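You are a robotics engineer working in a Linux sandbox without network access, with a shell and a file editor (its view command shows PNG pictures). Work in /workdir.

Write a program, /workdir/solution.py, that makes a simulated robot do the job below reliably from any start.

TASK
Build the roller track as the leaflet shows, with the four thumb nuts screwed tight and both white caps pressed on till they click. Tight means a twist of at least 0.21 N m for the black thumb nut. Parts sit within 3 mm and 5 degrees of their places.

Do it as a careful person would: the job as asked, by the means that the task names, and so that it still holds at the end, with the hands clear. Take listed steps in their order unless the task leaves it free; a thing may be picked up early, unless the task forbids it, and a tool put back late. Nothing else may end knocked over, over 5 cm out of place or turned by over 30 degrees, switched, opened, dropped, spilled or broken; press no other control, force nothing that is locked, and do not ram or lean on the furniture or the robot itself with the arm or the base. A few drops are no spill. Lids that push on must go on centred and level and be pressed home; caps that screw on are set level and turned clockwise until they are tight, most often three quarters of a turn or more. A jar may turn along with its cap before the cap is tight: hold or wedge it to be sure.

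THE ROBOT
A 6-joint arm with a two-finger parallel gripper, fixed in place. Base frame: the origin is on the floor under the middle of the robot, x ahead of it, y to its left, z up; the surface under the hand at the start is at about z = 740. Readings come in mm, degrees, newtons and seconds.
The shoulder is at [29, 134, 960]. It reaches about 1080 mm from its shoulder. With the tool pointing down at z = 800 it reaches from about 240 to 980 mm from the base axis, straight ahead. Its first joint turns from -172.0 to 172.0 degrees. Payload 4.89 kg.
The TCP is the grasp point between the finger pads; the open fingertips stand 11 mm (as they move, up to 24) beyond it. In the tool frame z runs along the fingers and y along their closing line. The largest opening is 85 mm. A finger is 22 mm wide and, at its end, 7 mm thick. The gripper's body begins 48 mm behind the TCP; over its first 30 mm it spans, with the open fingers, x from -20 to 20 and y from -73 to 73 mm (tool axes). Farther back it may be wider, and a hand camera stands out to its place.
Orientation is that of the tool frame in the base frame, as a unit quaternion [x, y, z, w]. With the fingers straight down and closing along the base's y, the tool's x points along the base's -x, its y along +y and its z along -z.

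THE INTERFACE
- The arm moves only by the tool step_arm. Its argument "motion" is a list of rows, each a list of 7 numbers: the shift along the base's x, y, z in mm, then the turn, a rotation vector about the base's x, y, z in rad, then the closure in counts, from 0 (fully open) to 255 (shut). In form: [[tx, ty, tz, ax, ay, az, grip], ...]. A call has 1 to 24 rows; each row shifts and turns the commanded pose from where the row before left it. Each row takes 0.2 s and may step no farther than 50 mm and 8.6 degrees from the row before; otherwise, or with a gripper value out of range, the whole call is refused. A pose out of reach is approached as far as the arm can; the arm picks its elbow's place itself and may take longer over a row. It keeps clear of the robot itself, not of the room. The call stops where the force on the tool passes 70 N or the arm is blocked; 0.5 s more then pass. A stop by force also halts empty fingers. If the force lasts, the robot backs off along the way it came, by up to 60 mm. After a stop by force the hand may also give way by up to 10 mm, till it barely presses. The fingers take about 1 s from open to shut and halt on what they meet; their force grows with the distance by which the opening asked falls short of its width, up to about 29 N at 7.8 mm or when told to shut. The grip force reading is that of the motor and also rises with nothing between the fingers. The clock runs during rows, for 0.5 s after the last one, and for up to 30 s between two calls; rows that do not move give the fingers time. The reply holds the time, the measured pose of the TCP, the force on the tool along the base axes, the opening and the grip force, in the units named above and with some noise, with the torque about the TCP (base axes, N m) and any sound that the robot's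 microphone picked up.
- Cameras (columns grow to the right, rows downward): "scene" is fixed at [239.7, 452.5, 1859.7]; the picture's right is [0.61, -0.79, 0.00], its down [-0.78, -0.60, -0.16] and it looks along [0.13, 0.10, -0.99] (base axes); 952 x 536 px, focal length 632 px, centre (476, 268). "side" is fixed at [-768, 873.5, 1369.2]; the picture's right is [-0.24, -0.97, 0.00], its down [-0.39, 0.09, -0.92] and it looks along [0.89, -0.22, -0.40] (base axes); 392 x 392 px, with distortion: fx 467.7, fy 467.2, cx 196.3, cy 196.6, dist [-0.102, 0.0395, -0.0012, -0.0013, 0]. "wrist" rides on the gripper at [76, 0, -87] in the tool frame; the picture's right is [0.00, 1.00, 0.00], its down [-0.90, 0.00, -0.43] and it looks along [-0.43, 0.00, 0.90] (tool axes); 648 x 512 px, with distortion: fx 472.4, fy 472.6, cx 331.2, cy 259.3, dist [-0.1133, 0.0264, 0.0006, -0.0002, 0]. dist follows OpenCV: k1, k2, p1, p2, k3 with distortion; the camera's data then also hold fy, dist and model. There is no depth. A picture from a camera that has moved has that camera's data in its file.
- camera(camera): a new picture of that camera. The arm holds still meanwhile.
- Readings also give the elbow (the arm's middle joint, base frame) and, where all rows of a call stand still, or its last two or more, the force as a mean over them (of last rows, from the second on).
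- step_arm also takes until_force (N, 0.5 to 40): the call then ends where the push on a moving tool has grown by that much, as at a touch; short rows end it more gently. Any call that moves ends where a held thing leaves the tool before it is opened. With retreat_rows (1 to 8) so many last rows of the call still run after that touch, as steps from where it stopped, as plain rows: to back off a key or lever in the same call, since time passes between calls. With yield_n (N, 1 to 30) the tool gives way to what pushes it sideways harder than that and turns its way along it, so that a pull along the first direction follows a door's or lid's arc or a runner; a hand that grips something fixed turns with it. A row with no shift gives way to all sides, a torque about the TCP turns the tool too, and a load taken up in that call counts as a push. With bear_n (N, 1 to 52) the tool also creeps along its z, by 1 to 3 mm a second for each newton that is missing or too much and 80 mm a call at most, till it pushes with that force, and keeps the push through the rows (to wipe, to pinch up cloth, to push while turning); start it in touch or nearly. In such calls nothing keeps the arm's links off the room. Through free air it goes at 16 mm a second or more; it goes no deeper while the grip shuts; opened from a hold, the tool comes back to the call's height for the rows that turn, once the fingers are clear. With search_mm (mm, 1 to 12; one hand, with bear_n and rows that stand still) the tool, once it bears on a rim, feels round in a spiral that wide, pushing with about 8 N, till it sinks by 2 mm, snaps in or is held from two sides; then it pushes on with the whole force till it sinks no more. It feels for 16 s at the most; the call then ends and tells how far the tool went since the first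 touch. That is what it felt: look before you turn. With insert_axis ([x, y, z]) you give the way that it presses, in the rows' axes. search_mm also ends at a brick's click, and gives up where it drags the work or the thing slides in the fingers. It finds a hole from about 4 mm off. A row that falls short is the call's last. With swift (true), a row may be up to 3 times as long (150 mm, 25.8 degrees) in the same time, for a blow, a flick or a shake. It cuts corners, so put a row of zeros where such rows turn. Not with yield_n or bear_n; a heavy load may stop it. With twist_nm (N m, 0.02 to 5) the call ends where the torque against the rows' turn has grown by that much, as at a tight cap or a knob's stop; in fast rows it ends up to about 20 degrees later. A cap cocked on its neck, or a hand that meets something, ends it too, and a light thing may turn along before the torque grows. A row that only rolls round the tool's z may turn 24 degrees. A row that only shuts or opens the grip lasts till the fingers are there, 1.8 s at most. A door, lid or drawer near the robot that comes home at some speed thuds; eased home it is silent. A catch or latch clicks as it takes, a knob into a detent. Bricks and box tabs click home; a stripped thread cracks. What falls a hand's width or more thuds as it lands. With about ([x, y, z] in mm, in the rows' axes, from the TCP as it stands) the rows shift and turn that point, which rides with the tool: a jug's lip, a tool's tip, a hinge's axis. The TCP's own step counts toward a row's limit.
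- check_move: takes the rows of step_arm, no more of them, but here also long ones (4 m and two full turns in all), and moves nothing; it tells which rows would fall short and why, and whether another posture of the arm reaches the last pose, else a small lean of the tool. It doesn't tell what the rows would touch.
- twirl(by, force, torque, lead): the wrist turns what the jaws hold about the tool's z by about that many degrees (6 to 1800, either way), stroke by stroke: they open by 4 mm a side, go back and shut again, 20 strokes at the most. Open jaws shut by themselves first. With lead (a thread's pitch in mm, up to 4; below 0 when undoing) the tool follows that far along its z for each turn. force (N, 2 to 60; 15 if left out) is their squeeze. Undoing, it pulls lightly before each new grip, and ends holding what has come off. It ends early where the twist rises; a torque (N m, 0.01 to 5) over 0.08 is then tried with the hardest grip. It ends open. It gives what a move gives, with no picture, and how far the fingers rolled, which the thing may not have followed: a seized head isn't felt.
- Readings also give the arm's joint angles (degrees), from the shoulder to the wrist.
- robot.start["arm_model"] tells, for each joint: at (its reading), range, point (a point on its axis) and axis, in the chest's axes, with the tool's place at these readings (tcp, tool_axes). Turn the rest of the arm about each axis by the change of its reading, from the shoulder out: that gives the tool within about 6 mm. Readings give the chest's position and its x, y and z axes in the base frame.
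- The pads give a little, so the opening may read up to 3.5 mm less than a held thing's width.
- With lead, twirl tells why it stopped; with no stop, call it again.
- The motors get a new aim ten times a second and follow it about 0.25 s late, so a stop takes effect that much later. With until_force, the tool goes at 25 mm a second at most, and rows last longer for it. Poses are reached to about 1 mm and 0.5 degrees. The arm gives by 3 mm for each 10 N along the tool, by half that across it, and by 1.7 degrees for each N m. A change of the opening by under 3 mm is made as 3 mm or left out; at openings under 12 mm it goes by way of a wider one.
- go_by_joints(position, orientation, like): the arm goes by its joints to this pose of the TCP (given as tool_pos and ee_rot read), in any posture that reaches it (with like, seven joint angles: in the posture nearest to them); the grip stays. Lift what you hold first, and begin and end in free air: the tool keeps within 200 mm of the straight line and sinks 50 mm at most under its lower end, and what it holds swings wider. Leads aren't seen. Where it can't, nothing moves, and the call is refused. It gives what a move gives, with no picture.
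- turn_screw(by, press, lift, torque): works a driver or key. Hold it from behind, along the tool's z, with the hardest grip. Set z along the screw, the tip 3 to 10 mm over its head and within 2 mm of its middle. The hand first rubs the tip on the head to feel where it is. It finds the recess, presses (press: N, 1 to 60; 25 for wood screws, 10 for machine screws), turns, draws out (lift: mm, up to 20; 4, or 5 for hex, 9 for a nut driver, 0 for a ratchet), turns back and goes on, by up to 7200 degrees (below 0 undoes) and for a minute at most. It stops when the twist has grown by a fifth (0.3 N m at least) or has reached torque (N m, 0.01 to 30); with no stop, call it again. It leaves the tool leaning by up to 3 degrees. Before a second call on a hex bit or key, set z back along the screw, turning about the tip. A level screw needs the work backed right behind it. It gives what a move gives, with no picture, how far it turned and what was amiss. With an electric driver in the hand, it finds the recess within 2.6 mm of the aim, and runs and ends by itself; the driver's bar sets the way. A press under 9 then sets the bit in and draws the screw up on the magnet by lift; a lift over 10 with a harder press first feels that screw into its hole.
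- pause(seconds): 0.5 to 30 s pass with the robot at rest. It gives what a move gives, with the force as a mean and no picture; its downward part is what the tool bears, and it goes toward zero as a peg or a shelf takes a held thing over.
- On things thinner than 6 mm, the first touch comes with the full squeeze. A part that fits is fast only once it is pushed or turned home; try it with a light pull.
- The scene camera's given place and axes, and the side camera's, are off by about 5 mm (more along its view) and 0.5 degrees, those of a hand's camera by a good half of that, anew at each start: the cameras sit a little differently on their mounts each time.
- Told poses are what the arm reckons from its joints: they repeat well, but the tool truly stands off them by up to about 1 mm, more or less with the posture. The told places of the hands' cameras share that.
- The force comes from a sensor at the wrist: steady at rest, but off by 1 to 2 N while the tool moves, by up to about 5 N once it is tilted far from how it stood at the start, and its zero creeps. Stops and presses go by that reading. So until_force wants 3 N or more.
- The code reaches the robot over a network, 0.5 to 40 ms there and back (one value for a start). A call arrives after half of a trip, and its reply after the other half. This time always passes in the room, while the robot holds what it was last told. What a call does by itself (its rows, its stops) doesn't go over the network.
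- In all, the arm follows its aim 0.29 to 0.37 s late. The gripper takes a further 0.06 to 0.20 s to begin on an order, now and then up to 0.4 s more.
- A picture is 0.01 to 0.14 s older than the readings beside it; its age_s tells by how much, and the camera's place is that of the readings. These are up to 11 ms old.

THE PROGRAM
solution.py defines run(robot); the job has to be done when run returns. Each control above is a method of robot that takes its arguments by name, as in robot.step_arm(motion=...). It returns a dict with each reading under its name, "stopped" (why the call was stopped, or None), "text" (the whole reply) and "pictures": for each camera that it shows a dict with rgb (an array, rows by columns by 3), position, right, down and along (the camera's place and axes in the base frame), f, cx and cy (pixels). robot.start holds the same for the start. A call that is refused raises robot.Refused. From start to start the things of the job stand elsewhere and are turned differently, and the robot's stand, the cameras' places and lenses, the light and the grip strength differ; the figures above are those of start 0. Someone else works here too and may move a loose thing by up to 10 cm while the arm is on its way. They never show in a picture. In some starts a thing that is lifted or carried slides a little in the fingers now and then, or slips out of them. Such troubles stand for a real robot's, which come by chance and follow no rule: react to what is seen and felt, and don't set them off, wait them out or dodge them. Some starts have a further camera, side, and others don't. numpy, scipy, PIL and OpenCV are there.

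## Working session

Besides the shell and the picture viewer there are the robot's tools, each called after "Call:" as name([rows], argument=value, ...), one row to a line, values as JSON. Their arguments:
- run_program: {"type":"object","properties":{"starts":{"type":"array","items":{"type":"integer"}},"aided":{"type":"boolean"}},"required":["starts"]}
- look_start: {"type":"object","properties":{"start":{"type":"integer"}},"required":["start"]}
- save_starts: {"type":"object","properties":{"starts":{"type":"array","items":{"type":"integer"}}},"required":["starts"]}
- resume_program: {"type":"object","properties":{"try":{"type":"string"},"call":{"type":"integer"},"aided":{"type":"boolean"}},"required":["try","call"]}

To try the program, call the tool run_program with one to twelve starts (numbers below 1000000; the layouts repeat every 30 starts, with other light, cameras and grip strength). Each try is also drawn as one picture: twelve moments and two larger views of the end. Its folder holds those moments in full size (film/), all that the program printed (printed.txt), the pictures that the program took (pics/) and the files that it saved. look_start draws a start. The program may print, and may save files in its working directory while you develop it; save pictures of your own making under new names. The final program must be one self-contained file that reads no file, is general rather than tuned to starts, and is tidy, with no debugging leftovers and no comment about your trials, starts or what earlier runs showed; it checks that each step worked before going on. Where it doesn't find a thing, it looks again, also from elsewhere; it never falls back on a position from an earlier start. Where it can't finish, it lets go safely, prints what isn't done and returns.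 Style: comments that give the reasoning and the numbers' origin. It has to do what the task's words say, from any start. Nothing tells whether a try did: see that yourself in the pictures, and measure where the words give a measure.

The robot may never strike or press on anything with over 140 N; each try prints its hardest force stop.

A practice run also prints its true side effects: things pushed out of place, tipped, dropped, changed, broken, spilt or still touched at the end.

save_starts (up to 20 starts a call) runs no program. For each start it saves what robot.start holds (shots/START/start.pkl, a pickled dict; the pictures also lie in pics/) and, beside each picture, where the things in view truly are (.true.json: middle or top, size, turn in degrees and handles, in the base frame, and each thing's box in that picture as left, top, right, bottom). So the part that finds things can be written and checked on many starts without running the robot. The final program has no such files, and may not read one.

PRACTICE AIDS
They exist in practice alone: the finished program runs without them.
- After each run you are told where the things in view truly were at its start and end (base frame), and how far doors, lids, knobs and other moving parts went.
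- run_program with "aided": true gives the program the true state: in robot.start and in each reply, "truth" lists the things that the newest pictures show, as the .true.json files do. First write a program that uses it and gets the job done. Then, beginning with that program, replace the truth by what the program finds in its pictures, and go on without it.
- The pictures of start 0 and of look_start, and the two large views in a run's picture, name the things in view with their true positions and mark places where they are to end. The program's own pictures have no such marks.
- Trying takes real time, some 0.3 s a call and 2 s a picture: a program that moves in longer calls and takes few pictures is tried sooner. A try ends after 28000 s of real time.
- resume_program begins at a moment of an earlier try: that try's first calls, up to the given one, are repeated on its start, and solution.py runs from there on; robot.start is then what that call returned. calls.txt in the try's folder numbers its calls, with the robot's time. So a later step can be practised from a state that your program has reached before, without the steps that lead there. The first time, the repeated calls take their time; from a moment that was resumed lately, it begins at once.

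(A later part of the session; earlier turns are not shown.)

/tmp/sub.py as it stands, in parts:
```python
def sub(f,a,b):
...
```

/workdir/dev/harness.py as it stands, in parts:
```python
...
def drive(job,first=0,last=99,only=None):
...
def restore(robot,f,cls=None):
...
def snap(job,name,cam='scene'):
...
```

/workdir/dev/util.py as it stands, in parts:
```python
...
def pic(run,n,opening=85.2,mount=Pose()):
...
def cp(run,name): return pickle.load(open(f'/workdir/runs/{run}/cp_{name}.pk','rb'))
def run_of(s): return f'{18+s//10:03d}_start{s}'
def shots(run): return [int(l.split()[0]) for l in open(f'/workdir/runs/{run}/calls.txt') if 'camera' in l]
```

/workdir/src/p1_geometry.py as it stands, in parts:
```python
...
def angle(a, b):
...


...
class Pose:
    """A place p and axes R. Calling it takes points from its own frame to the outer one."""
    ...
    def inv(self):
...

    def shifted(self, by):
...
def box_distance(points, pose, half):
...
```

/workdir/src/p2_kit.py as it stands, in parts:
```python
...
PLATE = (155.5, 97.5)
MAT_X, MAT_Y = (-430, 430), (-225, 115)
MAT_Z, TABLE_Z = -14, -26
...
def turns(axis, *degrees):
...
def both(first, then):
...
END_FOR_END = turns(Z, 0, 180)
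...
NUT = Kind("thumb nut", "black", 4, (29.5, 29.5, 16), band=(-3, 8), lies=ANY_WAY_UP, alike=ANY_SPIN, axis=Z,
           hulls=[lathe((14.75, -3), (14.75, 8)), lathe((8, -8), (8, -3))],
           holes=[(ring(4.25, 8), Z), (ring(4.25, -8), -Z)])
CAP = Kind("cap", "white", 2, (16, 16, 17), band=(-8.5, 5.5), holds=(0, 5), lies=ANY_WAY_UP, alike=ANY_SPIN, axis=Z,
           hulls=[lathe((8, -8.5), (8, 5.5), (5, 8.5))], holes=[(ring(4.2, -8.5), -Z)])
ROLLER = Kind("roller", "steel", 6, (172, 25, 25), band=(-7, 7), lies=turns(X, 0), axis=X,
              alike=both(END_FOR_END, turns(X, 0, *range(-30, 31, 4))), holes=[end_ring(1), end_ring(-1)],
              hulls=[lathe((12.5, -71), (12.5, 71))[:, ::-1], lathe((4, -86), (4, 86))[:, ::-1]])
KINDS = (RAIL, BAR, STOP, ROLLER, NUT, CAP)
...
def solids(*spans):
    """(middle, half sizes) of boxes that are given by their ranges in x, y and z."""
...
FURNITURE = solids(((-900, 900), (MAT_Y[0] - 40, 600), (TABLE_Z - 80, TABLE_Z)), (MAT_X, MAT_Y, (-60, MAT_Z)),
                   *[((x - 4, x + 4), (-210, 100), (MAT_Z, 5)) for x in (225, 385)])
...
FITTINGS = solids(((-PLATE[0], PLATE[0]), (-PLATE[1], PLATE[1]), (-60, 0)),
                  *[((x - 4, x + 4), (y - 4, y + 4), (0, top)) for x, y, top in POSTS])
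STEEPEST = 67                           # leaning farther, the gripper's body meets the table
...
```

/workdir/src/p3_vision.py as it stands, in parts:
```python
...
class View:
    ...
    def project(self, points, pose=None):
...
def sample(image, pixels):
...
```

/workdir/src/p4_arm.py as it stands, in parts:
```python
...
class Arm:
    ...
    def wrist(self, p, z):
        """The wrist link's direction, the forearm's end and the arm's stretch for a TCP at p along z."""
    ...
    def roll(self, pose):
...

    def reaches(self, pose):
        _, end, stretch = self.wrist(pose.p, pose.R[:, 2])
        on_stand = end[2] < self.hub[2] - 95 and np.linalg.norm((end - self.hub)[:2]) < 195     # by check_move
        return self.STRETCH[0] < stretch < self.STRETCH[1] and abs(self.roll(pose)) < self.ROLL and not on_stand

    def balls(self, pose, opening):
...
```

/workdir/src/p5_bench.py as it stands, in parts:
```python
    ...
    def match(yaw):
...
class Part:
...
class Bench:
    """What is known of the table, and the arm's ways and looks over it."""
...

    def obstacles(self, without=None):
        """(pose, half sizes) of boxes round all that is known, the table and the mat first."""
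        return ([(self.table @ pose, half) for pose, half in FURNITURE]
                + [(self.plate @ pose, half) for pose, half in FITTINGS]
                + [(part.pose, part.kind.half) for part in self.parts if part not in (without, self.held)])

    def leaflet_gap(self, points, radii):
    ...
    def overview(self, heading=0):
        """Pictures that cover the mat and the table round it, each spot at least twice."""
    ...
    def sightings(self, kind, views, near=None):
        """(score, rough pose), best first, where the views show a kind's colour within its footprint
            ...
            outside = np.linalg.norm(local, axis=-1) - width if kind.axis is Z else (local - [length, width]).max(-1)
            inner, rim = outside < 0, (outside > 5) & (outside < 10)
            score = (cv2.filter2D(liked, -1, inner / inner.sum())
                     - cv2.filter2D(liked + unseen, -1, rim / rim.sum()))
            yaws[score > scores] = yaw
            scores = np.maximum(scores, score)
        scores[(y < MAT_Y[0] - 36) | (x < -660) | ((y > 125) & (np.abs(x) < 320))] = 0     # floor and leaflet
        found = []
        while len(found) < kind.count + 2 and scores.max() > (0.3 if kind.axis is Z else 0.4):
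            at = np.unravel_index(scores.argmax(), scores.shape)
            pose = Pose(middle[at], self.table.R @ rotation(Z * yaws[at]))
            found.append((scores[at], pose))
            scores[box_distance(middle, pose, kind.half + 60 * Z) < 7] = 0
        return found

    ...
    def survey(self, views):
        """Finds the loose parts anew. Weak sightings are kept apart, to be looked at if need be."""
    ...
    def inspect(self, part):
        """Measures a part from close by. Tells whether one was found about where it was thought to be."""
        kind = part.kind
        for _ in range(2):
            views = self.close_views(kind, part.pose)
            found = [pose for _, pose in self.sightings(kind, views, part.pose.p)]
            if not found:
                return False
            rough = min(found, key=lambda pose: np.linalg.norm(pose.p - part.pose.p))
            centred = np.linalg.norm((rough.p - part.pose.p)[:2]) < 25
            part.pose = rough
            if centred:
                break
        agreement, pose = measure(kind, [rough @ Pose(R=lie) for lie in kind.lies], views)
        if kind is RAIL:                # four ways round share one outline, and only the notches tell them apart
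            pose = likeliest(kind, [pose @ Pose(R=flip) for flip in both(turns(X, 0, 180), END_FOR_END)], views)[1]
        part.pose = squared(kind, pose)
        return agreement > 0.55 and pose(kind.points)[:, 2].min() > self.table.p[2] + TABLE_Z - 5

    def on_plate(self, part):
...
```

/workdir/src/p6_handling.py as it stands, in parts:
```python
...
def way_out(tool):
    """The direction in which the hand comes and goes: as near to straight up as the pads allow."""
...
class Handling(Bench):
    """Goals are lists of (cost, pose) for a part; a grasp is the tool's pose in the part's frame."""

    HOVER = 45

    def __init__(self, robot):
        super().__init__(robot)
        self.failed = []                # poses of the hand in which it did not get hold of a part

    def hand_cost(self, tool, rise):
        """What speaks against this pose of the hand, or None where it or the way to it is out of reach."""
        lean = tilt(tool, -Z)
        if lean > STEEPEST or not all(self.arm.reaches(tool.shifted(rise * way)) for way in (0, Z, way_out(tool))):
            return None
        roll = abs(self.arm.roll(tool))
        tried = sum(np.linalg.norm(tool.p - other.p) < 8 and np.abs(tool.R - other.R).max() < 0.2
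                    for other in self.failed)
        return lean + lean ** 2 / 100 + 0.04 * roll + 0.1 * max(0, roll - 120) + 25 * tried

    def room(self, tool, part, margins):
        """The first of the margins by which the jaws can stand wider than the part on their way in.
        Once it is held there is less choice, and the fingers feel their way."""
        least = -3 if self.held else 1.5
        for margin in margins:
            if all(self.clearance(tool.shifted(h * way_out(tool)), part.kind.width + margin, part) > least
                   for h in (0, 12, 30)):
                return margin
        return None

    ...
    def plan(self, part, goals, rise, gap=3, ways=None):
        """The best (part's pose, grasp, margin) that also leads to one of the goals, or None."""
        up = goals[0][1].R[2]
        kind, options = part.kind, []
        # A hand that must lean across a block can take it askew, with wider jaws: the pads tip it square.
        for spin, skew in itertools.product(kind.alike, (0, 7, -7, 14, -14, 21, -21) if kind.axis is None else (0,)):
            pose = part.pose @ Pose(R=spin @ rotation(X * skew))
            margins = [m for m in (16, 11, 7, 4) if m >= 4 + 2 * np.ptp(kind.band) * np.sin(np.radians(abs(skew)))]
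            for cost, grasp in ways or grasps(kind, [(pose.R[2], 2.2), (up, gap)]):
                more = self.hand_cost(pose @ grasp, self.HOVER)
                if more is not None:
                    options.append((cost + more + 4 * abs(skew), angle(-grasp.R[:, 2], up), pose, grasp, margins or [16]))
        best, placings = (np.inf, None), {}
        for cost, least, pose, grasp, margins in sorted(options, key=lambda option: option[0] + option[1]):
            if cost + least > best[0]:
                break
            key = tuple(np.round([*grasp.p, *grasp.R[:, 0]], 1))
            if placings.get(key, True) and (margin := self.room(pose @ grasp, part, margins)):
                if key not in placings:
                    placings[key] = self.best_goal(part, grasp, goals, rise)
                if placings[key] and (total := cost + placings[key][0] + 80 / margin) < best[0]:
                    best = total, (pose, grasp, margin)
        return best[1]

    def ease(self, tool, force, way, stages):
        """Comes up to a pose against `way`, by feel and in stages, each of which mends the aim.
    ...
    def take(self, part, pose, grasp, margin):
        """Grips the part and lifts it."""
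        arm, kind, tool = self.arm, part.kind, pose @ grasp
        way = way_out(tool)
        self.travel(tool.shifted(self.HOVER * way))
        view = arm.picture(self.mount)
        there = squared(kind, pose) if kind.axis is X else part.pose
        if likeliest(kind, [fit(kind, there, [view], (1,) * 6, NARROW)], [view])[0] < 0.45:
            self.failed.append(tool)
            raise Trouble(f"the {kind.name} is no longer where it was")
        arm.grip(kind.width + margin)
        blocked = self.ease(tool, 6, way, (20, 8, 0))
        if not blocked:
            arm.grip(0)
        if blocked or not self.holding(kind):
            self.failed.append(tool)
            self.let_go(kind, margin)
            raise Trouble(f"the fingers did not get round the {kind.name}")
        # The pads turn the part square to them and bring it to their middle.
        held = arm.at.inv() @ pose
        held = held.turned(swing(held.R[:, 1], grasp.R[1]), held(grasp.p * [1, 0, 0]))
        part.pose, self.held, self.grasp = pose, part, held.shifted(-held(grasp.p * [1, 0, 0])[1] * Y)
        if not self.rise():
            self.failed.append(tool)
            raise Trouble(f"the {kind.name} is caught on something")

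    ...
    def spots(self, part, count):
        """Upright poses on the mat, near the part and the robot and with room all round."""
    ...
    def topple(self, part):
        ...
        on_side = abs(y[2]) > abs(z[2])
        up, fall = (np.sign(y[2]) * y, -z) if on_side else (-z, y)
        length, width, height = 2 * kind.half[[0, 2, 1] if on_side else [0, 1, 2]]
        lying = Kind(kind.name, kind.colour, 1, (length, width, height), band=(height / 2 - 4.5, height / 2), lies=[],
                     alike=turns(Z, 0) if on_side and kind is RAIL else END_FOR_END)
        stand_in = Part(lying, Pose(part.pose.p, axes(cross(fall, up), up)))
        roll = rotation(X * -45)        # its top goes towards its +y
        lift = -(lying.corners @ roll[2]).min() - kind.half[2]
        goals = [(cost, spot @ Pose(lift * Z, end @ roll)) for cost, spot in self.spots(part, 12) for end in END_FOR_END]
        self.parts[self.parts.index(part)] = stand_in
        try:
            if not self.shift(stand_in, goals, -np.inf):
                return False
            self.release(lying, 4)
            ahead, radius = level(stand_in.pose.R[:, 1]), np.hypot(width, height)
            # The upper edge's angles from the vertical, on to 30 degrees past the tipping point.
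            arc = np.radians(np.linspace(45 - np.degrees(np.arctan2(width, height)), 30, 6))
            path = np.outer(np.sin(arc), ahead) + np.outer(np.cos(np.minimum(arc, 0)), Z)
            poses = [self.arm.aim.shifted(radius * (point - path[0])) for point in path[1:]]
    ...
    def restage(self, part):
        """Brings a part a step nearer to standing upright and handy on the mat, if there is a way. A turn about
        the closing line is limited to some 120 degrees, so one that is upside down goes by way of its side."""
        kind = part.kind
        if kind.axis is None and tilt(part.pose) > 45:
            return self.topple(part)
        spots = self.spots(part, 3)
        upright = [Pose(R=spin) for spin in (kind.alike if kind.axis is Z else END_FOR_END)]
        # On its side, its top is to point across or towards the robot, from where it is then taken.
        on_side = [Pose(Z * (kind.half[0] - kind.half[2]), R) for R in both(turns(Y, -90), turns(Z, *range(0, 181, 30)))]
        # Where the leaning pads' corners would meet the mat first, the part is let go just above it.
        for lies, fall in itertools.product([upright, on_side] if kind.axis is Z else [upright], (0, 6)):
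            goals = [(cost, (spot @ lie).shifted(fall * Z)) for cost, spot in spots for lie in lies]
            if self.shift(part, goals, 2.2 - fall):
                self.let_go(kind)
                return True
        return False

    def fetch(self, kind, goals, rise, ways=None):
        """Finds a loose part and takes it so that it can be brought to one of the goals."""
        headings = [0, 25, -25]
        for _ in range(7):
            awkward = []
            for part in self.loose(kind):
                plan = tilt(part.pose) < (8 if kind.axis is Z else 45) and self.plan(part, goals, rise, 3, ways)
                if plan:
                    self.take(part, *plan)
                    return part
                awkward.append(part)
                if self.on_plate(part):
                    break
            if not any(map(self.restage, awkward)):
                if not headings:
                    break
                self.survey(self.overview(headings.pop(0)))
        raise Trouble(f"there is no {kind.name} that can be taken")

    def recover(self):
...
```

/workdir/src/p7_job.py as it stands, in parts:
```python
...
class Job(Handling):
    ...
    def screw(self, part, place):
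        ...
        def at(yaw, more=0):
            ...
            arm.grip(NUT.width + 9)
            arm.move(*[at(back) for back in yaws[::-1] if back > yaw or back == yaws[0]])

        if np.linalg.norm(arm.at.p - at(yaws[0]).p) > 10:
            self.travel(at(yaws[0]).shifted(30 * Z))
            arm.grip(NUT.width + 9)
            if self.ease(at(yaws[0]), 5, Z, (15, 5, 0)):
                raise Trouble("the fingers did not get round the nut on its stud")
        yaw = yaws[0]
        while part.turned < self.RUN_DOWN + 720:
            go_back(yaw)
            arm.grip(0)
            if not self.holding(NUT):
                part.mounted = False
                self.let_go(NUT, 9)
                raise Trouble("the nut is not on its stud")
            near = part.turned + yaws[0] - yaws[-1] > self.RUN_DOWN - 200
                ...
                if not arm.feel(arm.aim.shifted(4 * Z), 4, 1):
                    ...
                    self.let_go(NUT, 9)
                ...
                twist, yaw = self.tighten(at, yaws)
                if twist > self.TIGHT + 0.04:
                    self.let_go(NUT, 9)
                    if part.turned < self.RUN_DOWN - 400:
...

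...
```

View /tmp/a.png

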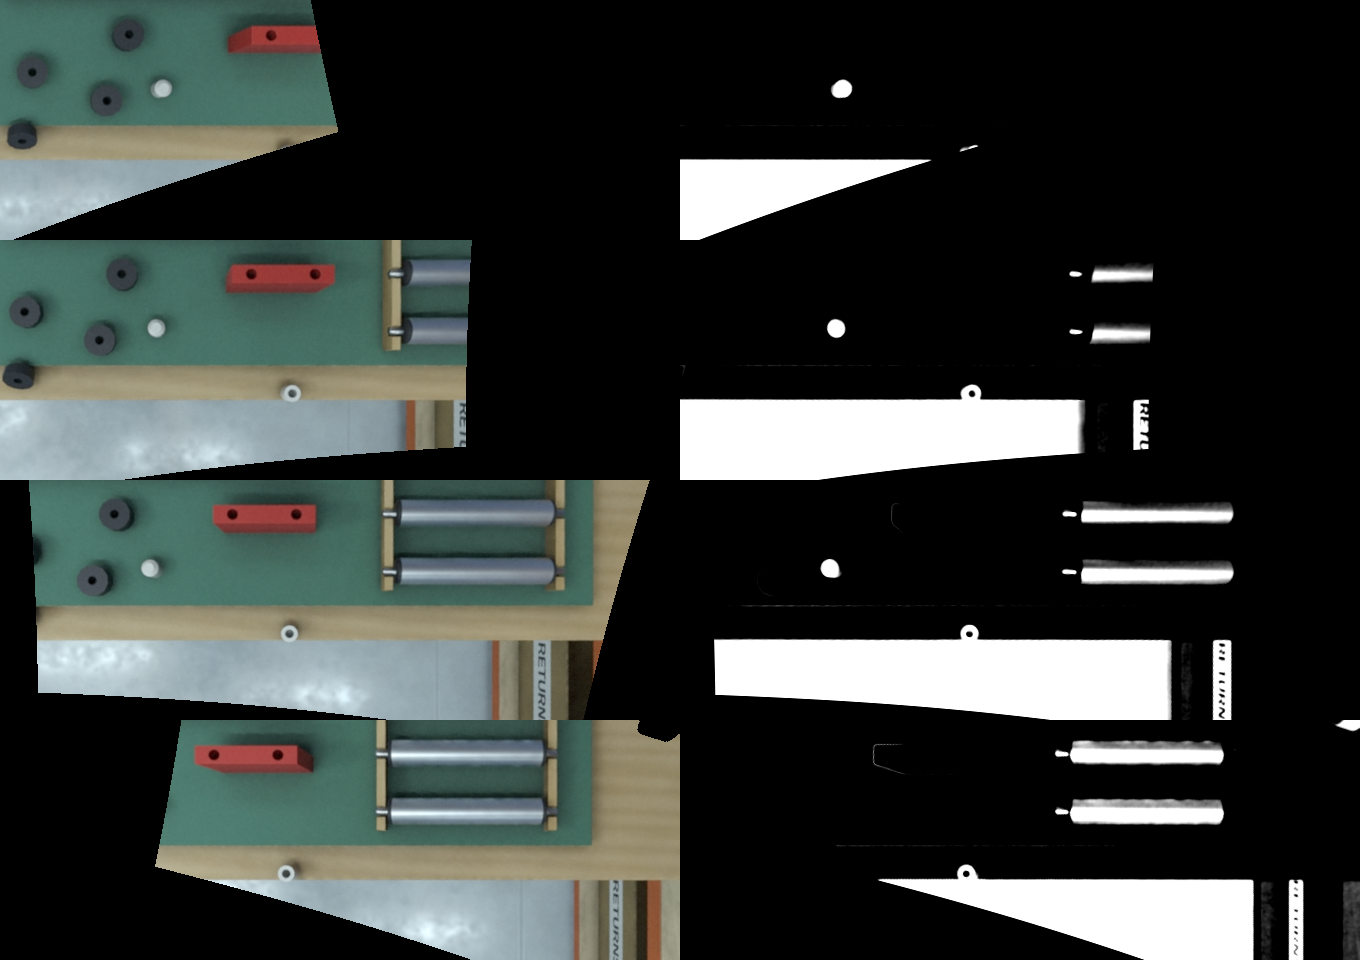

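```bash
cd /workdir && cat > /tmp/t2.py <<'E'
import sys; sys.path.insert(0,'/workdir/dev')
from util import *
import multiprocessing as mp
def f(s):
    run=run_of(s); d=cp(run,'survey'); table=Pose(*d.get('table',d['plate'])); mount=Pose(*d['mount'])
    S=shots(run); views=[pic(run,n,85.2,mount) for n in S[:6]]
    x,y=np.meshgrid(np.arange(-760,620,2.0),np.arange(-200,-330,-2.0))
    g=table(np.dstack([x,y,0*x+TABLE_Z]))
    acc=0;n=0
    for v in views:
        fr=sample(v.free,v.project(g))[...,None].astype(float); acc=acc+sample(v.rgb,v.project(g))*fr; n=n+fr
    im=acc/np.maximum(n,1)
    col=im[:,200:500].mean(1); w=np.log(col[:,0]+4)-np.log(col[:,2]+4); k=np.argmin(np.diff(w)[16:])+16
    return s,y[k,0]-1,(255*(im[...,::-1]/255)**0.7).astype(np.uint8)
with mp.Pool(8) as p: R=p.map(f,range(30))
print([(s,e) for s,e,_ in R])
ims=[r[2] for r in R]
cv2.imwrite('/tmp/a.png',np.hstack([np.vstack(ims[:15]),np.vstack(ims[15:])]))
E
python /tmp/t2.py; nproc
```

```text
[(0, np.float64(-259.0)), (1, np.float64(-259.0)), (2, np.float64(-259.0)), (3, np.float64(-259.0)), (4, np.float64(-259.0)), (5, np.float64(-259.0)), (6, np.float64(-259.0)), (7, np.float64(-259.0)), (8, np.float64(-259.0)), (9, np.float64(-259.0)), (10, np.float64(-259.0)), (11, np.float64(-259.0)), (12, np.float64(-259.0)), (13, np.float64(-259.0)), (14, np.float64(-261.0)), (15, np.float64(-259.0)), (16, np.float64(-259.0)), (17, np.float64(-259.0)), (18, np.float64(-259.0)), (19, np.float64(-259.0)), (20, np.float64(-259.0)), (21, np.float64(-259.0)), (22, np.float64(-259.0)), (23, np.float64(-259.0)), (24, np.float64(-261.0)), (25, np.float64(-261.0)), (26, np.float64(-259.0)), (27, np.float64(-259.0)), (28, np.float64(-259.0)), (29, np.float64(-259.0))]
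2
```

View /tmp/a.png

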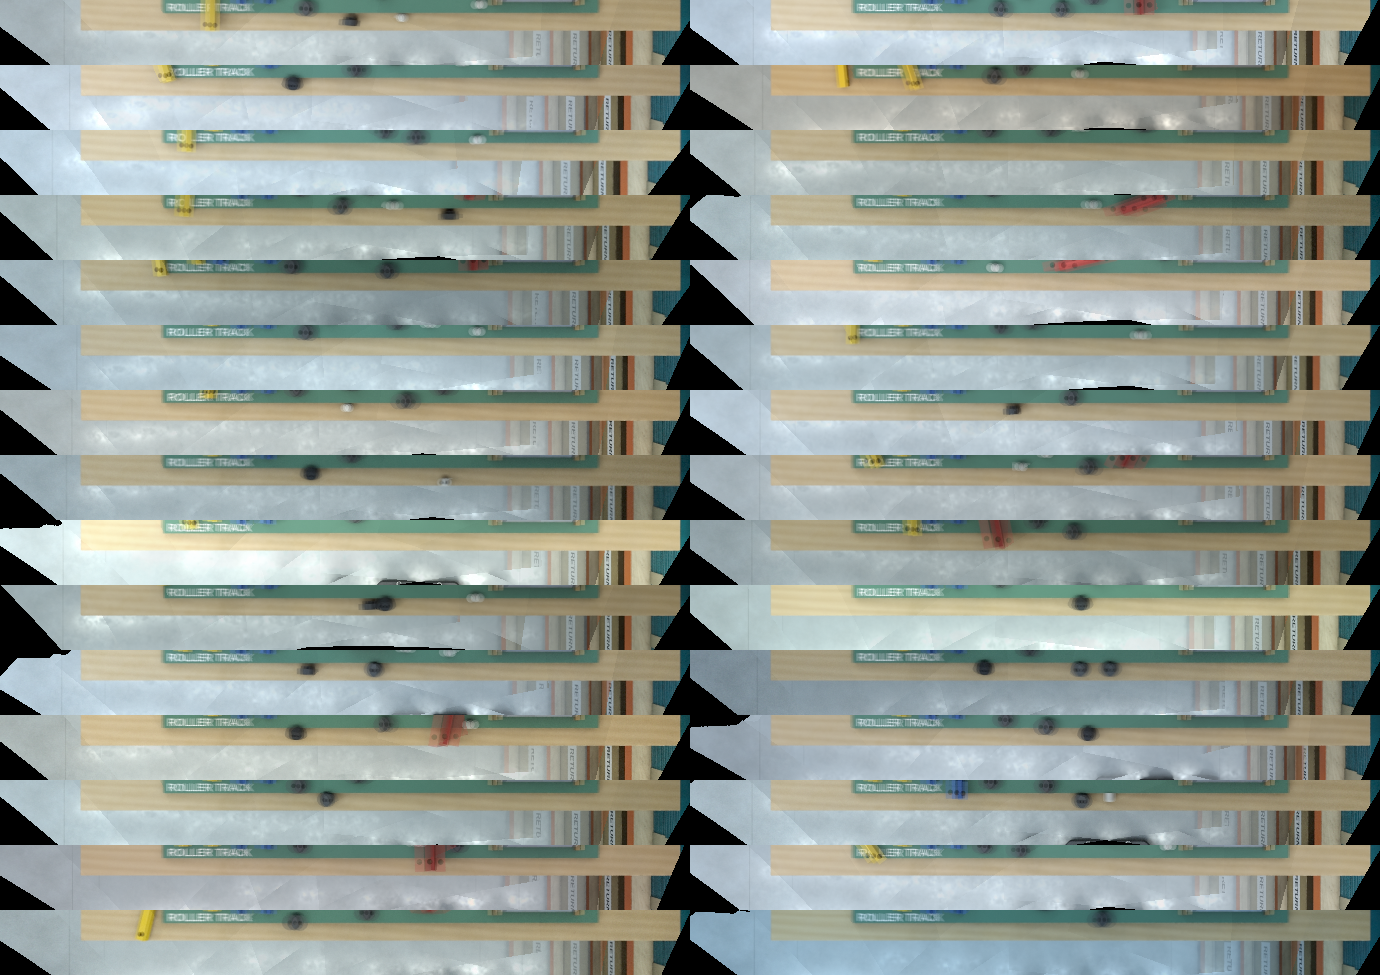

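```bash
cd /workdir && cat /tmp/sub.py && cat > /tmp/e1.py <<'E'
import sys; sys.path.insert(0,'/tmp')
from sub import sub
sub(2,'''MAT_Z, TABLE_Z = -14, -26
''','''TABLE_X, TABLE_Y = (-600, 600), (-260, 600)
MAT_Z, TABLE_Z = -14, -26
''')
sub(2,'''solids(((-900, 900), (MAT_Y[0] - 40, 600), (TABLE_Z - 80, TABLE_Z)), (MAT_X''','''solids((TABLE_X, TABLE_Y, (TABLE_Z - 80, TABLE_Z)), (MAT_X''')
sub(5,'''radii > MAT_Y[0] - 60''','''radii > TABLE_Y[0] - 25''')
sub(5,'''        """The points moved up or down on to the mat, the plate or the track."""
        local = self.plate.inv()(points)
        local[..., 2] = np.where((np.abs(local[..., :2]) < PLATE).all(-1), 0, MAT_Z)
''','''        """The points moved up or down on to the table, the mat, the plate or the track."""
        local = self.plate.inv()(points)
        local[..., 2] = np.select([(np.abs(local[..., :2]) < PLATE).all(-1),
                                   within(self.table.inv()(points), MAT_X, MAT_Y)], [0, MAT_Z], TABLE_Z)
''')
sub(1,'''def tilt(pose''','''def within(points, xs, ys):
    return (xs[0] < points[..., 0]) & (points[..., 0] < xs[1]) & (ys[0] < points[..., 1]) & (points[..., 1] < ys[1])


def tilt(pose''')
sub(5,'''        known = [part.pose(part.kind.points) for part in self.parts if part.mounted and part.kind is kind]
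        if kind is NUT:                 # the plate is as black as a nut
''','''        alike = (CAP, ROLLER) if kind is CAP else (kind,)       # a roller's gleam is as white as a cap,
        known = [part.pose(part.kind.points) for part in self.parts if part.kind in alike
                 and (part.mounted or part.kind is not kind)]
        if kind is NUT:                                         # and the plate as black as a nut
''')
sub(5,'''        return liked / np.maximum(seen, 1), seen == 0
''','''        local = self.table.inv()(grid)                          # the floor and the leaflet show all colours
        liked *= within(local, TABLE_X, TABLE_Y) & ~within(local, (-320, 320), (125, np.inf))
        return liked / np.maximum(seen, 1), seen == 0
''')
sub(5,'''        scores[(y < MAT_Y[0] - 36) | (x < -660) | ((y > 125) & (np.abs(x) < 320))] = 0     # floor and leaflet
''','')
sub(5,'''low, high = np.array([-760, -420]), np.array([560, 380])''','''low, high = np.array([-640, -420]), np.array([640, 380])''')
E
python /tmp/e1.py
cat > /tmp/t3.py <<'E'
import sys; sys.path.insert(0,'/workdir/dev')
from util import *
import multiprocessing as mp
def bench(run,name='survey'):
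    d=cp(run,name); b=Bench.__new__(Bench); b.table=Pose(*d.get('table',d['plate'])); b.plate=Pose(*d['plate']); b.mount=Pose(*d['mount']); b.parts=[]; b.held=None
    for k,p,m,h in d['parts']:
        part=Part(KINDS[k],Pose(*p)); part.mounted=m; b.parts.append(part)
    return b
def f(s):
    run=run_of(s); b=bench(run); S=shots(run); views=[pic(run,n,85.2,b.mount) for n in S[:11]]
    b.parts=[p for p in b.parts if p.kind is ROLLER]
    out=f'{s:2d}'
    for kind in (CAP,NUT):
        out+=' | '+' '.join(f'{sc:.2f}'+(f'({b.table.inv()(p.p)[0]:.0f},{b.table.inv()(p.p)[1]:.0f})' if sc<0.7 or i>=kind.count else '') for i,(sc,p) in enumerate(b.sightings(kind,views)))
    return out
if __name__=='__main__':
  with mp.Pool(2) as p: print('\n'.join(p.map(f,range(30))))
E
time python /tmp/t3.py
```

```text
def sub(f,a,b):
    import glob
    f=glob.glob(f'/workdir/src/p{f}*.py')[0] if isinstance(f,int) else f
    s=open(f).read(); assert s.count(a)==1,(f,a,s.count(a)); open(f,'w').write(s.replace(a,b))
 0 | 0.95 0.94 0.67(-408,-214) 0.61(-354,-214) | 0.90 0.86 0.86 0.52(-62,-244) 0.48(248,90) 0.45(244,34)
 1 | 0.90 0.89 0.58(-342,-214) 0.58(-392,-214) | 0.92 0.88 0.85 0.81 0.44(376,34) 0.42(376,90)
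 2 | 0.97 0.92 0.77(-406,-214) 0.60(-342,-214) | 0.89 0.88 0.85 0.85 0.40(246,-22) 0.38(376,-134)
 3 | 0.93 0.88 0.80(-406,-214) 0.64(-262,-214) | 0.88 0.84 0.83 0.51(136,-242) 0.37(376,-78) 0.36(378,90)
 4 | 0.96 0.91 0.65(-406,-214) 0.64(-342,-214) | 0.92 0.89 0.88 0.88 0.44(248,88) 0.37(244,34)
 5 | 0.99 0.96 0.64(-408,-214) 0.59(-596,-174) | 0.86 0.84 0.84 0.84 0.41(376,34) 0.39(376,-78)
 6 | 0.96 0.93 0.62(-408,-214) 0.57(-264,-214) | 0.92 0.91 0.86 0.83 0.39(376,90) 0.38(248,-24)
 7 | 0.94 0.80 0.74(-408,-214) 0.67(-348,-214) | 0.89 0.87 0.82 0.78 0.36(378,-134) 0.36(246,-22)
 8 | 0.96 0.94 0.62(-406,-214) 0.57(-594,-254) | 0.88 0.87 0.87 0.85 0.38(244,-22) 0.37(242,34)
 9 | 0.96 0.92 0.67(-410,-214) 0.59(-264,-214) | 0.86 0.83 0.78 0.42(-18,-238) 0.40(246,-24) 0.39(376,34)
10 | 0.94 0.93 0.63(-408,-212) 0.61(-262,-214) | 0.87 0.86 0.85 0.50(-146,-240) 0.42(376,34) 0.41(374,-134)
11 | 0.94 0.94 0.61(-408,-214) 0.57(-264,-214) | 0.89 0.87 0.85 0.79 0.36(248,-22) 0.36(378,90)
12 | 0.95 0.95 0.62(-408,-214) 0.57(-264,-214) | 0.92 0.87 0.87 0.84 0.41(374,34) 0.39(246,90)
13 | 0.93 0.81 0.57(-262,-214) 0.57(-406,-214) | 0.92 0.91 0.90 0.89 0.44(376,90) 0.43(374,34)
14 | 0.93 0.89 0.68(-406,-214) 0.64(-262,-214) | 0.91 0.88 0.84 0.83 0.39(376,34) 0.37(246,-22)
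15 | 0.94 0.91 0.59(-408,-214) 0.56(-262,-214) | 0.87 0.87 0.86 0.86 0.43(376,34) 0.43(376,90)
16 | 0.98 0.92 0.71(-406,-214) 0.68(-264,-214) | 0.90 0.89 0.86 0.85 0.42(376,90) 0.36(246,-22)
17 | 0.96 0.95 0.67(-408,-214) 0.61(-262,-214) | 0.90 0.90 0.87 0.86 0.41(376,90) 0.39(376,34)
18 | 0.96 0.92 0.65(-408,-214) 0.58(-264,-214) | 0.90 0.90 0.89 0.86 0.38(246,-22) 0.37(244,90)
19 | 0.98 0.95 0.62(-410,-212) 0.54(-342,-214) | 0.89 0.85 0.85 0.85 0.44(248,88) 0.44(376,34)
20 | 0.96 0.95 0.68(-406,-214) 0.67(-262,-214) | 0.88 0.87 0.85 0.81 0.40(246,-22) 0.39(376,34)
21 | 0.95 0.86 0.61(-408,-214) 0.60(-596,-172) | 0.92 0.91 0.85 0.50(-116,-240) 0.43(376,34) 0.40(244,-22)
22 | 0.97 0.92 0.71(-408,-214) 0.60(-264,-214) | 0.91 0.88 0.87 0.82 0.38(246,-22) 0.38(376,90)
23 | 0.97 0.93 0.66(-406,-214) 0.62(-288,-214) | 0.89 0.88 0.86 0.83 0.42(376,34) 0.37(376,-22)
24 | 0.97 0.87 0.64(-408,-214) 0.57(-596,-254) | 0.87 0.83 0.82 0.81 0.38(376,34) 0.37(378,90)
25 | 0.94 0.83 0.69(-408,-214) 0.61(-264,-214) | 0.88 0.87 0.86 0.76 0.47(376,34) 0.39(246,-22)
26 | 0.96 0.93 0.61(-406,-214) 0.56(-596,-200) | 0.89 0.84 0.81 0.79 0.38(244,-22) 0.38(376,34)
27 | 0.99 0.97 0.59(-262,-214) 0.58(-406,-214) | 0.91 0.90 0.89 0.88 0.40(246,-22) 0.38(242,34)
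28 | 0.93 0.80 0.59(-262,-214) 0.54(-412,-214) | 0.90 0.90 0.90 0.87 0.39(376,34) 0.38(246,-24)
29 | 0.94 0.94 0.68(-406,-214) 0.64(-262,-214) | 0.88 0.84 0.83 0.82 0.39(376,36) 0.38(376,-22)
real	0m25.460s
user	0m43.263s
sys	0m3.349s
```

```bash
cd /workdir && python - <<'E'
import glob,re,collections,numpy as np
D=collections.defaultdict(list)
for f in glob.glob('runs/02[123]_*/log.txt'):
    if '023_start37' in f: continue
    for l in open(f):
        m=re.match(r'  fit\[(\w+)\] ([a-z ]+) (\d\.\d\d)',l)
        if m: D[m[1],m[2]].append(float(m[3]))
for k,v in sorted(D.items()):
    v=np.sort(v); print(k,len(v),v[:8],np.median(v))
E
```

```text
('check_hold', 'cap') 2 [0.83 0.83] 0.83
('check_hold', 'end stop') 2 [0.89 0.97] 0.9299999999999999
('check_hold', 'guide bar') 5 [0.97 0.98 0.98 0.98 0.99] 0.98
('check_hold', 'rail') 14 [0.82 0.83 0.86 0.89 0.89 0.89 0.9  0.91] 0.905
('check_hold', 'roller') 12 [0.47 0.48 0.56 0.65 0.67 0.73 0.74 0.74] 0.735
('check_hold', 'thumb nut') 10 [0.69 0.76 0.77 0.79 0.83 0.84 0.85 0.85] 0.835
('glance', 'base plate') 232 [0.73 0.75 0.89 0.9  0.9  0.9  0.9  0.9 ] 0.93
('has_slid', 'cap') 21 [0.67 0.67 0.69 0.7  0.71 0.73 0.73 0.73] 0.75
('has_slid', 'end stop') 9 [0.95 0.95 0.95 0.96 0.96 0.96 0.97 0.97] 0.96
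('has_slid', 'guide bar') 28 [0.89 0.89 0.89 0.89 0.9  0.91 0.96 0.96] 0.985
('has_slid', 'rail') 23 [0.78 0.79 0.8  0.8  0.8  0.81 0.81 0.84] 0.86
('has_slid', 'roller') 67 [0.61 0.65 0.67 0.67 0.71 0.71 0.71 0.72] 0.76
('has_slid', 'thumb nut') 55 [0.7  0.75 0.76 0.77 0.77 0.78 0.79 0.79] 0.84
('inspect', 'cap') 23 [0.66 0.74 0.76 0.78 0.8  0.83 0.83 0.84] 0.85
('inspect', 'end stop') 11 [0.93 0.95 0.97 0.97 0.97 0.97 0.97 0.97] 0.97
('inspect', 'guide bar') 34 [0.79 0.81 0.81 0.81 0.83 0.83 0.83 0.83] 0.85
('inspect', 'rail') 110 [0.72 0.72 0.73 0.73 0.75 0.75 0.75 0.75] 0.89
('inspect', 'roller') 67 [0.57 0.59 0.62 0.62 0.63 0.63 0.64 0.64] 0.83
('inspect', 'thumb nut') 100 [0.78 0.78 0.79 0.79 0.8  0.8  0.8  0.8 ] 0.85
('occupant', 'end stop') 22 [0.81 0.81 0.83 0.83 0.83 0.83 0.85 0.85] 0.85
('occupant', 'guide bar') 52 [0. 0. 0. 0. 0. 0. 0. 0.] 0.95
('occupant', 'rail') 98 [0. 0. 0. 0. 0. 0. 0. 0.] 0.89
('occupant', 'roller') 142 [0.23 0.23 0.45 0.45 0.49 0.49 0.5  0.5 ] 0.75
('occupant', 'thumb nut') 14 [0.04 0.04 0.07 0.07 0.13 0.13 0.14 0.14] 0.14
('take', 'cap') 21 [0.66 0.72 0.79 0.8  0.82 0.82 0.85 0.89] 0.9
('take', 'end stop') 11 [0.93 0.94 0.98 0.98 0.98 0.98 0.98 0.98] 0.98
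('take', 'guide bar') 26 [0.   0.97 0.99 0.99 0.99 0.99 0.99 0.99] 0.99
('take', 'rail') 38 [0.   0.31 0.93 0.93 0.93 0.93 0.94 0.94] 0.96
('take', 'roller') 67 [0.52 0.53 0.53 0.54 0.56 0.57 0.58 0.61] 0.81
('take', 'thumb nut') 67 [0.   0.74 0.76 0.77 0.78 0.79 0.79 0.8 ] 0.83
```

```bash
cd /workdir && python - <<'E'
import glob,re,collections,numpy as np
D=collections.defaultdict(list)
for f in glob.glob('runs/023_*/log.txt'):
    for l in open(f):
        m=re.match(r'  fit\[(\w+)\] (roller|cap) (\d\.\d\d)',l)
        if m and not (m[2]=='cap' and 'start37' in f): D[m[1],m[2]].append((float(m[3]),f.split('start')[1][:2].strip('/')))
for k,v in sorted(D.items()):
    v=sorted(v); print(k,len(v),' '.join(f'{a}@{b}' for a,b in v[:12]))
E
```

```text
('has_slid', 'cap') 21 0.67@36 0.67@9 0.69@9 0.7@57 0.71@55 0.73@31 0.73@46 0.73@9 0.74@30 0.74@54 0.75@57 0.76@40
('has_slid', 'roller') 74 0.61@55 0.65@46 0.67@46 0.67@55 0.71@40 0.71@55 0.71@57 0.72@30 0.72@46 0.72@57 0.72@9 0.73@31
('inspect', 'cap') 20 0.66@36 0.74@55 0.76@55 0.78@46 0.8@31 0.83@9 0.84@40 0.84@57 0.85@30 0.85@54 0.85@57 0.86@40
('inspect', 'roller') 61 0.77@57 0.78@57 0.8@57 0.81@40 0.81@40 0.81@9 0.82@31 0.82@31 0.82@36 0.82@36 0.82@36 0.82@37
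('occupant', 'roller') 122 0.23@46 0.23@46 0.69@37 0.69@55 0.69@55 0.7@37 0.71@46 0.71@46 0.72@36 0.72@36 0.72@37 0.72@37
('take', 'cap') 19 0.66@55 0.72@36 0.79@55 0.8@31 0.82@46 0.82@57 0.85@9 0.89@40 0.9@30 0.9@54 0.9@57 0.91@54
('take', 'roller') 61 0.65@46 0.65@54 0.69@9 0.72@36 0.76@40 0.77@31 0.77@40 0.77@54 0.78@57 0.79@36 0.79@55 0.79@55
```

```bash
cd /workdir && cat > /tmp/e2.py <<'E'
import sys; sys.path.insert(0,'/tmp')
from sub import sub
sub(5,'''        alike = (CAP, ROLLER) if kind is CAP else (kind,)       # a roller's gleam is as white as a cap,
        known = [part.pose(part.kind.points) for part in self.parts if part.kind in alike
                 and (part.mounted or part.kind is not kind)]
        if kind is NUT:                                         # and the plate as black as a nut
''','''        known = [part.pose(part.kind.points) for part in self.parts if part.mounted and part.kind is kind]
        if kind in (CAP, NUT):          # a roller's gleam is as white as a cap, its ends are as black as a nut
            known += [part.pose(ROLLER.points) for part in self.parts if part.kind is ROLLER]
        if kind is NUT:                 # and so is the plate
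''')
sub(5,'''        local = self.table.inv()(grid)                          # the floor and the leaflet show all colours
''','''        local = self.table.inv()(grid)  # the floor and the leaflet show all colours
''')
sub(5,'''len(found) < kind.count + 2''','''len(found) < kind.count + 4''')
sub(5,'''    def obstacles(self, without=None):
        """(pose, half sizes) of boxes round all that is known, the table and the mat first."""
        return ([(self.table @ pose, half) for pose, half in FURNITURE]
                + [(self.plate @ pose, half) for pose, half in FITTINGS]
                + [(part.pose, part.kind.half) for part in self.parts if part not in (without, self.held)])
''','''    def obstacles(self, *without):
        """(pose, half sizes) of boxes round all that is known, the table and the mat first."""
        return ([(self.table @ pose, half) for pose, half in FURNITURE]
                + [(self.plate @ pose, half) for pose, half in FITTINGS]
                + [(part.pose, part.kind.half) for part in self.parts if part not in (*without, self.held)])
''')
sub(5,'''        return agreement > 0.55 and pose(kind.points)[:, 2].min() > self.table.p[2] + TABLE_Z - 5
''','''        # Print on the mat and gleams on the track may fit too, but only as a part that is sunk into them.
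        fixed = self.obstacles(*[other for other in self.parts if not other.mounted])
        return agreement > 0.55 and min(box_distance(pose.p, *solid) for solid in fixed) > kind.half.min() - 4
''')
sub(4,'''    def reaches(self, pose):
        _, end, stretch = self.wrist(pose.p, pose.R[:, 2])
        on_stand = end[2] < self.hub[2] - 95 and np.linalg.norm((end - self.hub)[:2]) < 195     # by check_move
        return self.STRETCH[0] < stretch < self.STRETCH[1] and abs(self.roll(pose)) < self.ROLL and not on_stand
''','''    def reaches(self, pose, slack=0):
        """slack: so many mm and degrees of the reserve in the limits may be used up."""
        _, end, stretch = self.wrist(pose.p, pose.R[:, 2])
        on_stand = end[2] < self.hub[2] - 95 and np.linalg.norm((end - self.hub)[:2]) < 195 - slack    # by check_move
        return (self.STRETCH[0] - slack < stretch < self.STRETCH[1] + slack
                and abs(self.roll(pose)) < self.ROLL + slack and not on_stand)
''')
sub(6,'''        lean = tilt(tool, -Z)
        if lean > STEEPEST or not all(self.arm.reaches(tool.shifted(rise * way)) for way in (0, Z, way_out(tool))):
            return None
''','''        lean, slack = tilt(tool, -Z), 5 * bool(self.held)       # a part is never held quite as it was planned
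        poses = [tool.shifted(rise * way) for way in (0, Z, way_out(tool))]
        if lean > STEEPEST + slack or not all(self.arm.reaches(pose, slack) for pose in poses):
            return None
''')
sub(6,'''        self.failed = []                # poses of the hand in which it did not get hold of a part
''','''        self.failed = []                # poses of the hand in which it did not get hold of a part
        self.berth = self.BERTH
''')
sub(6,'''    HOVER = 45
''','''    HOVER = 45
    BERTH = 1.5                         # that the fingers keep from other things, where they can
''')
sub(6,'''least = -3 if self.held else 1.5''','''least = -3 if self.held else self.berth''')
sub(6,'''        blocked = self.ease(tool, 6, way, (20, 8, 0))
''','''        blocked = self.ease(tool, 6, way, (20, 8, 0)) and way @ (arm.at.p - tool.p) > 2.5
''')
sub(6,'''        """Finds a loose part and takes it so that it can be brought to one of the goals."""
        headings = [0, 25, -25]
''','''        """Finds a loose part and takes it so that it can be brought to one of the goals. Where none
        can be had, the table is looked at from other sides, and the fingers make do with less room."""
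        headings, self.berth = [0, 25, -25], self.BERTH
''')
sub(6,'''                self.survey(self.overview(headings.pop(0)))
        raise''','''                self.survey(self.overview(headings.pop(0)))
                self.berth -= 1.5 * bool(awkward)
        raise''')
sub(6,'''                    options.append((cost + more + 4 * abs(skew), angle(-grasp.R[:, 2], up), pose, grasp, margins or [16]))
''','''                    cost += more + 4 * abs(skew)
                    options.append((cost, angle(-grasp.R[:, 2], up), pose, grasp, margins or [16]))
''')
sub(6,'''        goals = [(cost, spot @ Pose(lift * Z, end @ roll)) for cost, spot in self.spots(part, 12) for end in END_FOR_END]
''','''        goals = [(cost, spot @ Pose(lift * Z, end @ roll))
                 for cost, spot in self.spots(part, 12) for end in END_FOR_END]
''')
sub(6,'''        on_side = [Pose(Z * (kind.half[0] - kind.half[2]), R) for R in both(turns(Y, -90), turns(Z, *range(0, 181, 30)))]
''','''        on_side = [Pose(Z * (kind.half[0] - kind.half[2]), R)
                   for R in both(turns(Y, -90), turns(Z, *range(0, 181, 30)))]
''')
sub(7,'''                if twist > self.TIGHT + 0.04:
''','''                tries += twist > 0.1
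                if twist > self.TIGHT + (0.04 if tries < 8 else 0.01):      # the sensor's noise is 0.02
''')
sub(7,'''        yaw = yaws[0]
        while''','''        yaw, tries = yaws[0], 0
        while''')
E
python /tmp/e2.py && ./build final && cat > solution.py <<'E'
import sys; sys.path.insert(0,'/workdir/dev')
from harness import *
def run(robot):
    job=restore(robot,'/workdir/runs/023_start37/cp_15.pk'); job.stale=True
    drive(job,16)
    snap(job,'end')
E
```

```text
1591 solution.py
```

Call:
resume_program(try="023_start37", call=790, aided=true)

```text
start 37: the program ran to its end; ended at 2028 s after 97 calls; force stops 0; side effects: none; picture: runs/024_start37/film.png
truly, at the start (base frame, mm): notched rail middle [377.0, 759.0, 764.0], turned -135.0 degrees; guide bar middle [303.0, 840.0, 760.0], turned 45.0 degrees; notched rail middle [338.0, 798.0, 764.0], turned 45.0 degrees; guide bar middle [315.0, 900.0, 760.0], turned 46.0 degrees; track roller middle [651.0, 291.0, 766.0], turned 45.0 degrees; track roller middle [690.0, 330.0, 766.0], turned 45.0 degrees; track roller middle [729.0, 368.0, 766.0], turned 45.0 degrees; track roller middle [768.0, 407.0, 766.0], turned 45.0 degrees; track roller middle [807.0, 446.0, 766.0], turned 45.0 degrees; track roller middle [846.0, 485.0, 766.0], turned 45.0 degrees; end stop middle [547.0, 462.0, 775.0], turned 45.0 degrees; black thumb nut middle [358.0, 610.0, 760.0], turned 97.0 degrees; black thumb nut middle [389.0, 540.0, 760.0], turned -115.0 degrees; black thumb nut middle [309.0, 574.0, 754.0], turned 116.0 degrees; black thumb nut middle [448.0, 570.0, 760.0], turned 148.0 degrees; pin cap middle [436.0, 511.0, 760.0], turned -38.0 degrees
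truly, at the end (base frame, mm): notched rail middle [632.0, 702.0, 778.0], turned -45.0 degrees; guide bar middle [631.0, 703.0, 798.0], turned -45.0 degrees; notched rail middle [511.0, 582.0, 778.0], turned 135.0 degrees; guide bar middle [512.0, 582.0, 798.0], turned -45.0 degrees; track roller middle [492.0, 722.0, 782.0], turned 135.0 degrees; track roller middle [524.0, 690.0, 782.0], turned 135.0 degrees; track roller middle [556.0, 659.0, 782.0], turned 135.0 degrees; track roller middle [587.0, 626.0, 782.0], turned 135.0 degrees; track roller middle [619.0, 595.0, 782.0], turned 135.0 degrees; track roller middle [652.0, 563.0, 782.0], turned 135.0 degrees; end stop middle [670.0, 542.0, 789.0], turned 135.0 degrees; black thumb nut middle [610.0, 483.0, 814.0], turned -151.0 degrees; black thumb nut middle [412.0, 681.0, 814.0], turned 21.0 degrees; black thumb nut middle [532.0, 801.0, 814.0], turned 158.0 degrees; black thumb nut middle [730.0, 604.0, 814.0], turned -100.0 degrees; pin cap middle [690.0, 563.0, 821.0], turned -53.0 degrees
all done
```

```bash
cd /workdir && ./F 37 "STEP 16" 300 | grep -v "^   #[0-9]* t[0-9/]* [0-9]*  at" | cut -c1-180 | grep -v "until_force\|'uf'" ; python dev/mont.py 2>/dev/null | head -3; cat dev/mont.py | head -20
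```

```text
##### STEP 16 near cap
> survey 
< survey [1.1s] 
       cap [119.9  102.71  65.94] [0.04 0.36 0.06]
     ? cap [ 129.39 -252.58  -13.8 ] [-1.63  0.56 -0.33]
     ? cap [-409.83 -214.43   -6.97] [ 0.77  0.63 -0.  ]
     ? cap [-168.58   88.48   64.8 ] [-0.23  0.86 -0.02]
     ? cap [-120.67   95.82   65.  ] [-0.    0.06 -0.01]
     ? cap [-265.46 -214.6    -0.67] [ 2.06 -0.1  -0.09]
> inspect cap
< inspect [6.1s] False [119.9  102.71  65.94] [0.04 0.36 0.06]
> inspect cap
  fit[inspect] cap 0.91 [ 129.25 -252.77  -16.58] [179.29   0.04  -0.86] 
    TRUE-est (own axes) [   9.6 -279.6  -75.6] {'yaw': -53.0, 'tilt': 0
< inspect [7.7s] True [ 129.25 -252.77  -16.58] [179.29   0.04  -0.86]
> restage cap
> plan cap  30 2.2
< plan [0.6s] None
> plan cap  30 -3.8
< plan [0.6s] None
> plan cap  30 2.2
< plan [12.2s] tool [ 124.45 -271.16    2.45] tilt 44 roll -3 pitch 135 grasp [ 19.28   0.   -18.75] margin 16
> take cap   16
  fit[take] cap 0.79 [ 129.18 -253.2   -17.09] [179.48   0.04  -0.63] d=[-0.07  0.42  0.52] [0.19 0.15 0.  ]
    TRUE-est (own axes) [   9.8 -280.3  -75.2] {'yaw': -53.0, 'tilt': 0
> bring  30
  fit[has_slid] cap 0.74 [  39.16 -176.14   24.3 ] [ 69.97 -69.77  69.17] d=[0.1  0.01 0.36] [-0.01 -0.77 -0.  ]
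    TRUE-est (own axes) [  31.3 -101.2 -203.1] {'yaw': -53.0, 'tilt': 0
> let_go cap
> inspect cap
  fit[inspect] cap 0.89 [  39.85 -175.01   -5.14] [88.85 -0.36 -0.65] 
    TRUE-est (own axes) [  97.1   65.  -202.6] {'yaw': -53.0, 'tilt': 0
< inspect [7.8s] True [  39.85 -175.01   -5.14] [ 67.96 -68.73  69.34]
> restage cap
> plan cap  30 2.2
< plan [1.1s] tool [  39.63 -195.07   11.11] tilt 59 roll -5 pitch 30 grasp [15.85  0.   20.39] margin 16
> take cap   16
  fit[take] cap 0.69 [  39.96 -175.89   -5.81] [ 68.6  -69.13  69.18] d=[-0.69 -0.12  0.87] [ 0.2  -0.67 -0.  ]
    TRUE-est (own axes) [  63.   -97.9 -203.9] {'yaw': -53.0, 'tilt': 0
> bring  30
  fit[has_slid] cap 0.72 [  40.64 -174.59   24.93] [ 0.66 -0.21 90.06] d=[ 0.1  -0.1   1.12] [ 0.   -0.33 -0.  ]
    TRUE-est (own axes) [202.5 -99.   31.4] {'yaw': -53.0, 'tilt': 0
> let_go cap
> inspect cap
  fit[inspect] cap 0.81 [  39.19 -174.3    -4.3 ] [-0.19  0.21 39.44] 
    TRUE-est (own axes) [205.5  92.3  60.9] {'yaw': -53.0, 'tilt': 0
< inspect [7.6s] True [  39.19 -174.3    -4.3 ] [-0.19  0.21 39.44]
> plan cap  30 3 
< plan [3.0s] tool [  39.23 -174.24   14.66] tilt 0 roll -2 pitch 0 grasp [ 0.01  0.   18.97] margin 16
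> take cap   16
  fit[take] cap 0.83 [  39.06 -174.65   -4.15] [-0.25  0.34 39.44] d=[-0.31 -0.19  0.15] [-0.02  0.13  0.  ]
    TRUE-est (own axes) [205.7  92.4  61.2] {'yaw': -53.0, 'tilt': 0
> bring  30
  fit[has_slid] cap 0.70 [139.56 -30.04  85.81] [   2.8     2.49 -104.9 ] d=[1.74 0.12 2.09] [0.   2.99 0.  ]
    TRUE-est (own axes) [-54.  -14.8 -28.5] {'yaw': -53.0, 'tilt': 0
  fit[has_slid] cap 0.76 [140.09 -27.71  85.51] [   1.16    0.88 -104.95] d=[0.38 0.01 0.52] [ 0.    1.22 -0.  ]
    TRUE-est (own axes) [-53.  -15.  -29.5] {'yaw': -53.0, 'tilt': 0
   #875 t2012/1643 3 {'bear_n': 10, 'search_mm': 3} at [139.9 -26.7  74.1] F [-1.7 -2.9  5.1] T [ 0.08 -0.18  0.  ] op 16.0/28 the tool went since the first touch: [-0.4, -0.2, -1.
> let_go cap
> click cap 
> press  30
   #881 t2021/1650 3 {'bear_n': 30} at [139.7 -27.2  86.9] F [-1.7 -4.3 18.8] T [-0.19 -0.02  0.03] op 0.0/17 
< press [5.9s] -0.29986094966136534
> follow_plate
  fit[glance] base plate 0.93 [-0.72 -0.53  0.  ] [-0.    0.    0.04] d=[-0.72 -0.53  0.  ] [-0.    0.    0.04]
< follow_plate [3.0s] [0. 0. 0.] [0. 0. 0.]
=== checkpoint 16 after call 886
import sys,pickle,cv2,numpy as np
# mont.py out cols scale files...
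out,cols,sc=sys.argv[1],int(sys.argv[2]),float(sys.argv[3]); ims=[]
for f in sys.argv[4:]:
    im=pickle.load(open(f,'rb'))[0]['rgb'][...,::-1] if f.endswith('.pkl') else cv2.imread(f)
    if im.shape[:2]==(512,648): im=im[::-1,::-1]
    im=cv2.resize(np.ascontiguousarray(im),None,fx=sc,fy=sc,interpolation=cv2.INTER_CUBIC if sc>1 else cv2.INTER_AREA)
    if ims and im.shape!=ims[0].shape: im=cv2.resize(im,ims[0].shape[1::-1])
    cv2.putText(im,f.split('/')[-1],(5,20),0,0.6,(0,0,255),2); ims.append(im)
while len(ims)%cols: ims.append(ims[0]*0)
cv2.imwrite(out,np.vstack([np.hstack(ims[i:i+cols]) for i in range(0,len(ims),cols)]))
```

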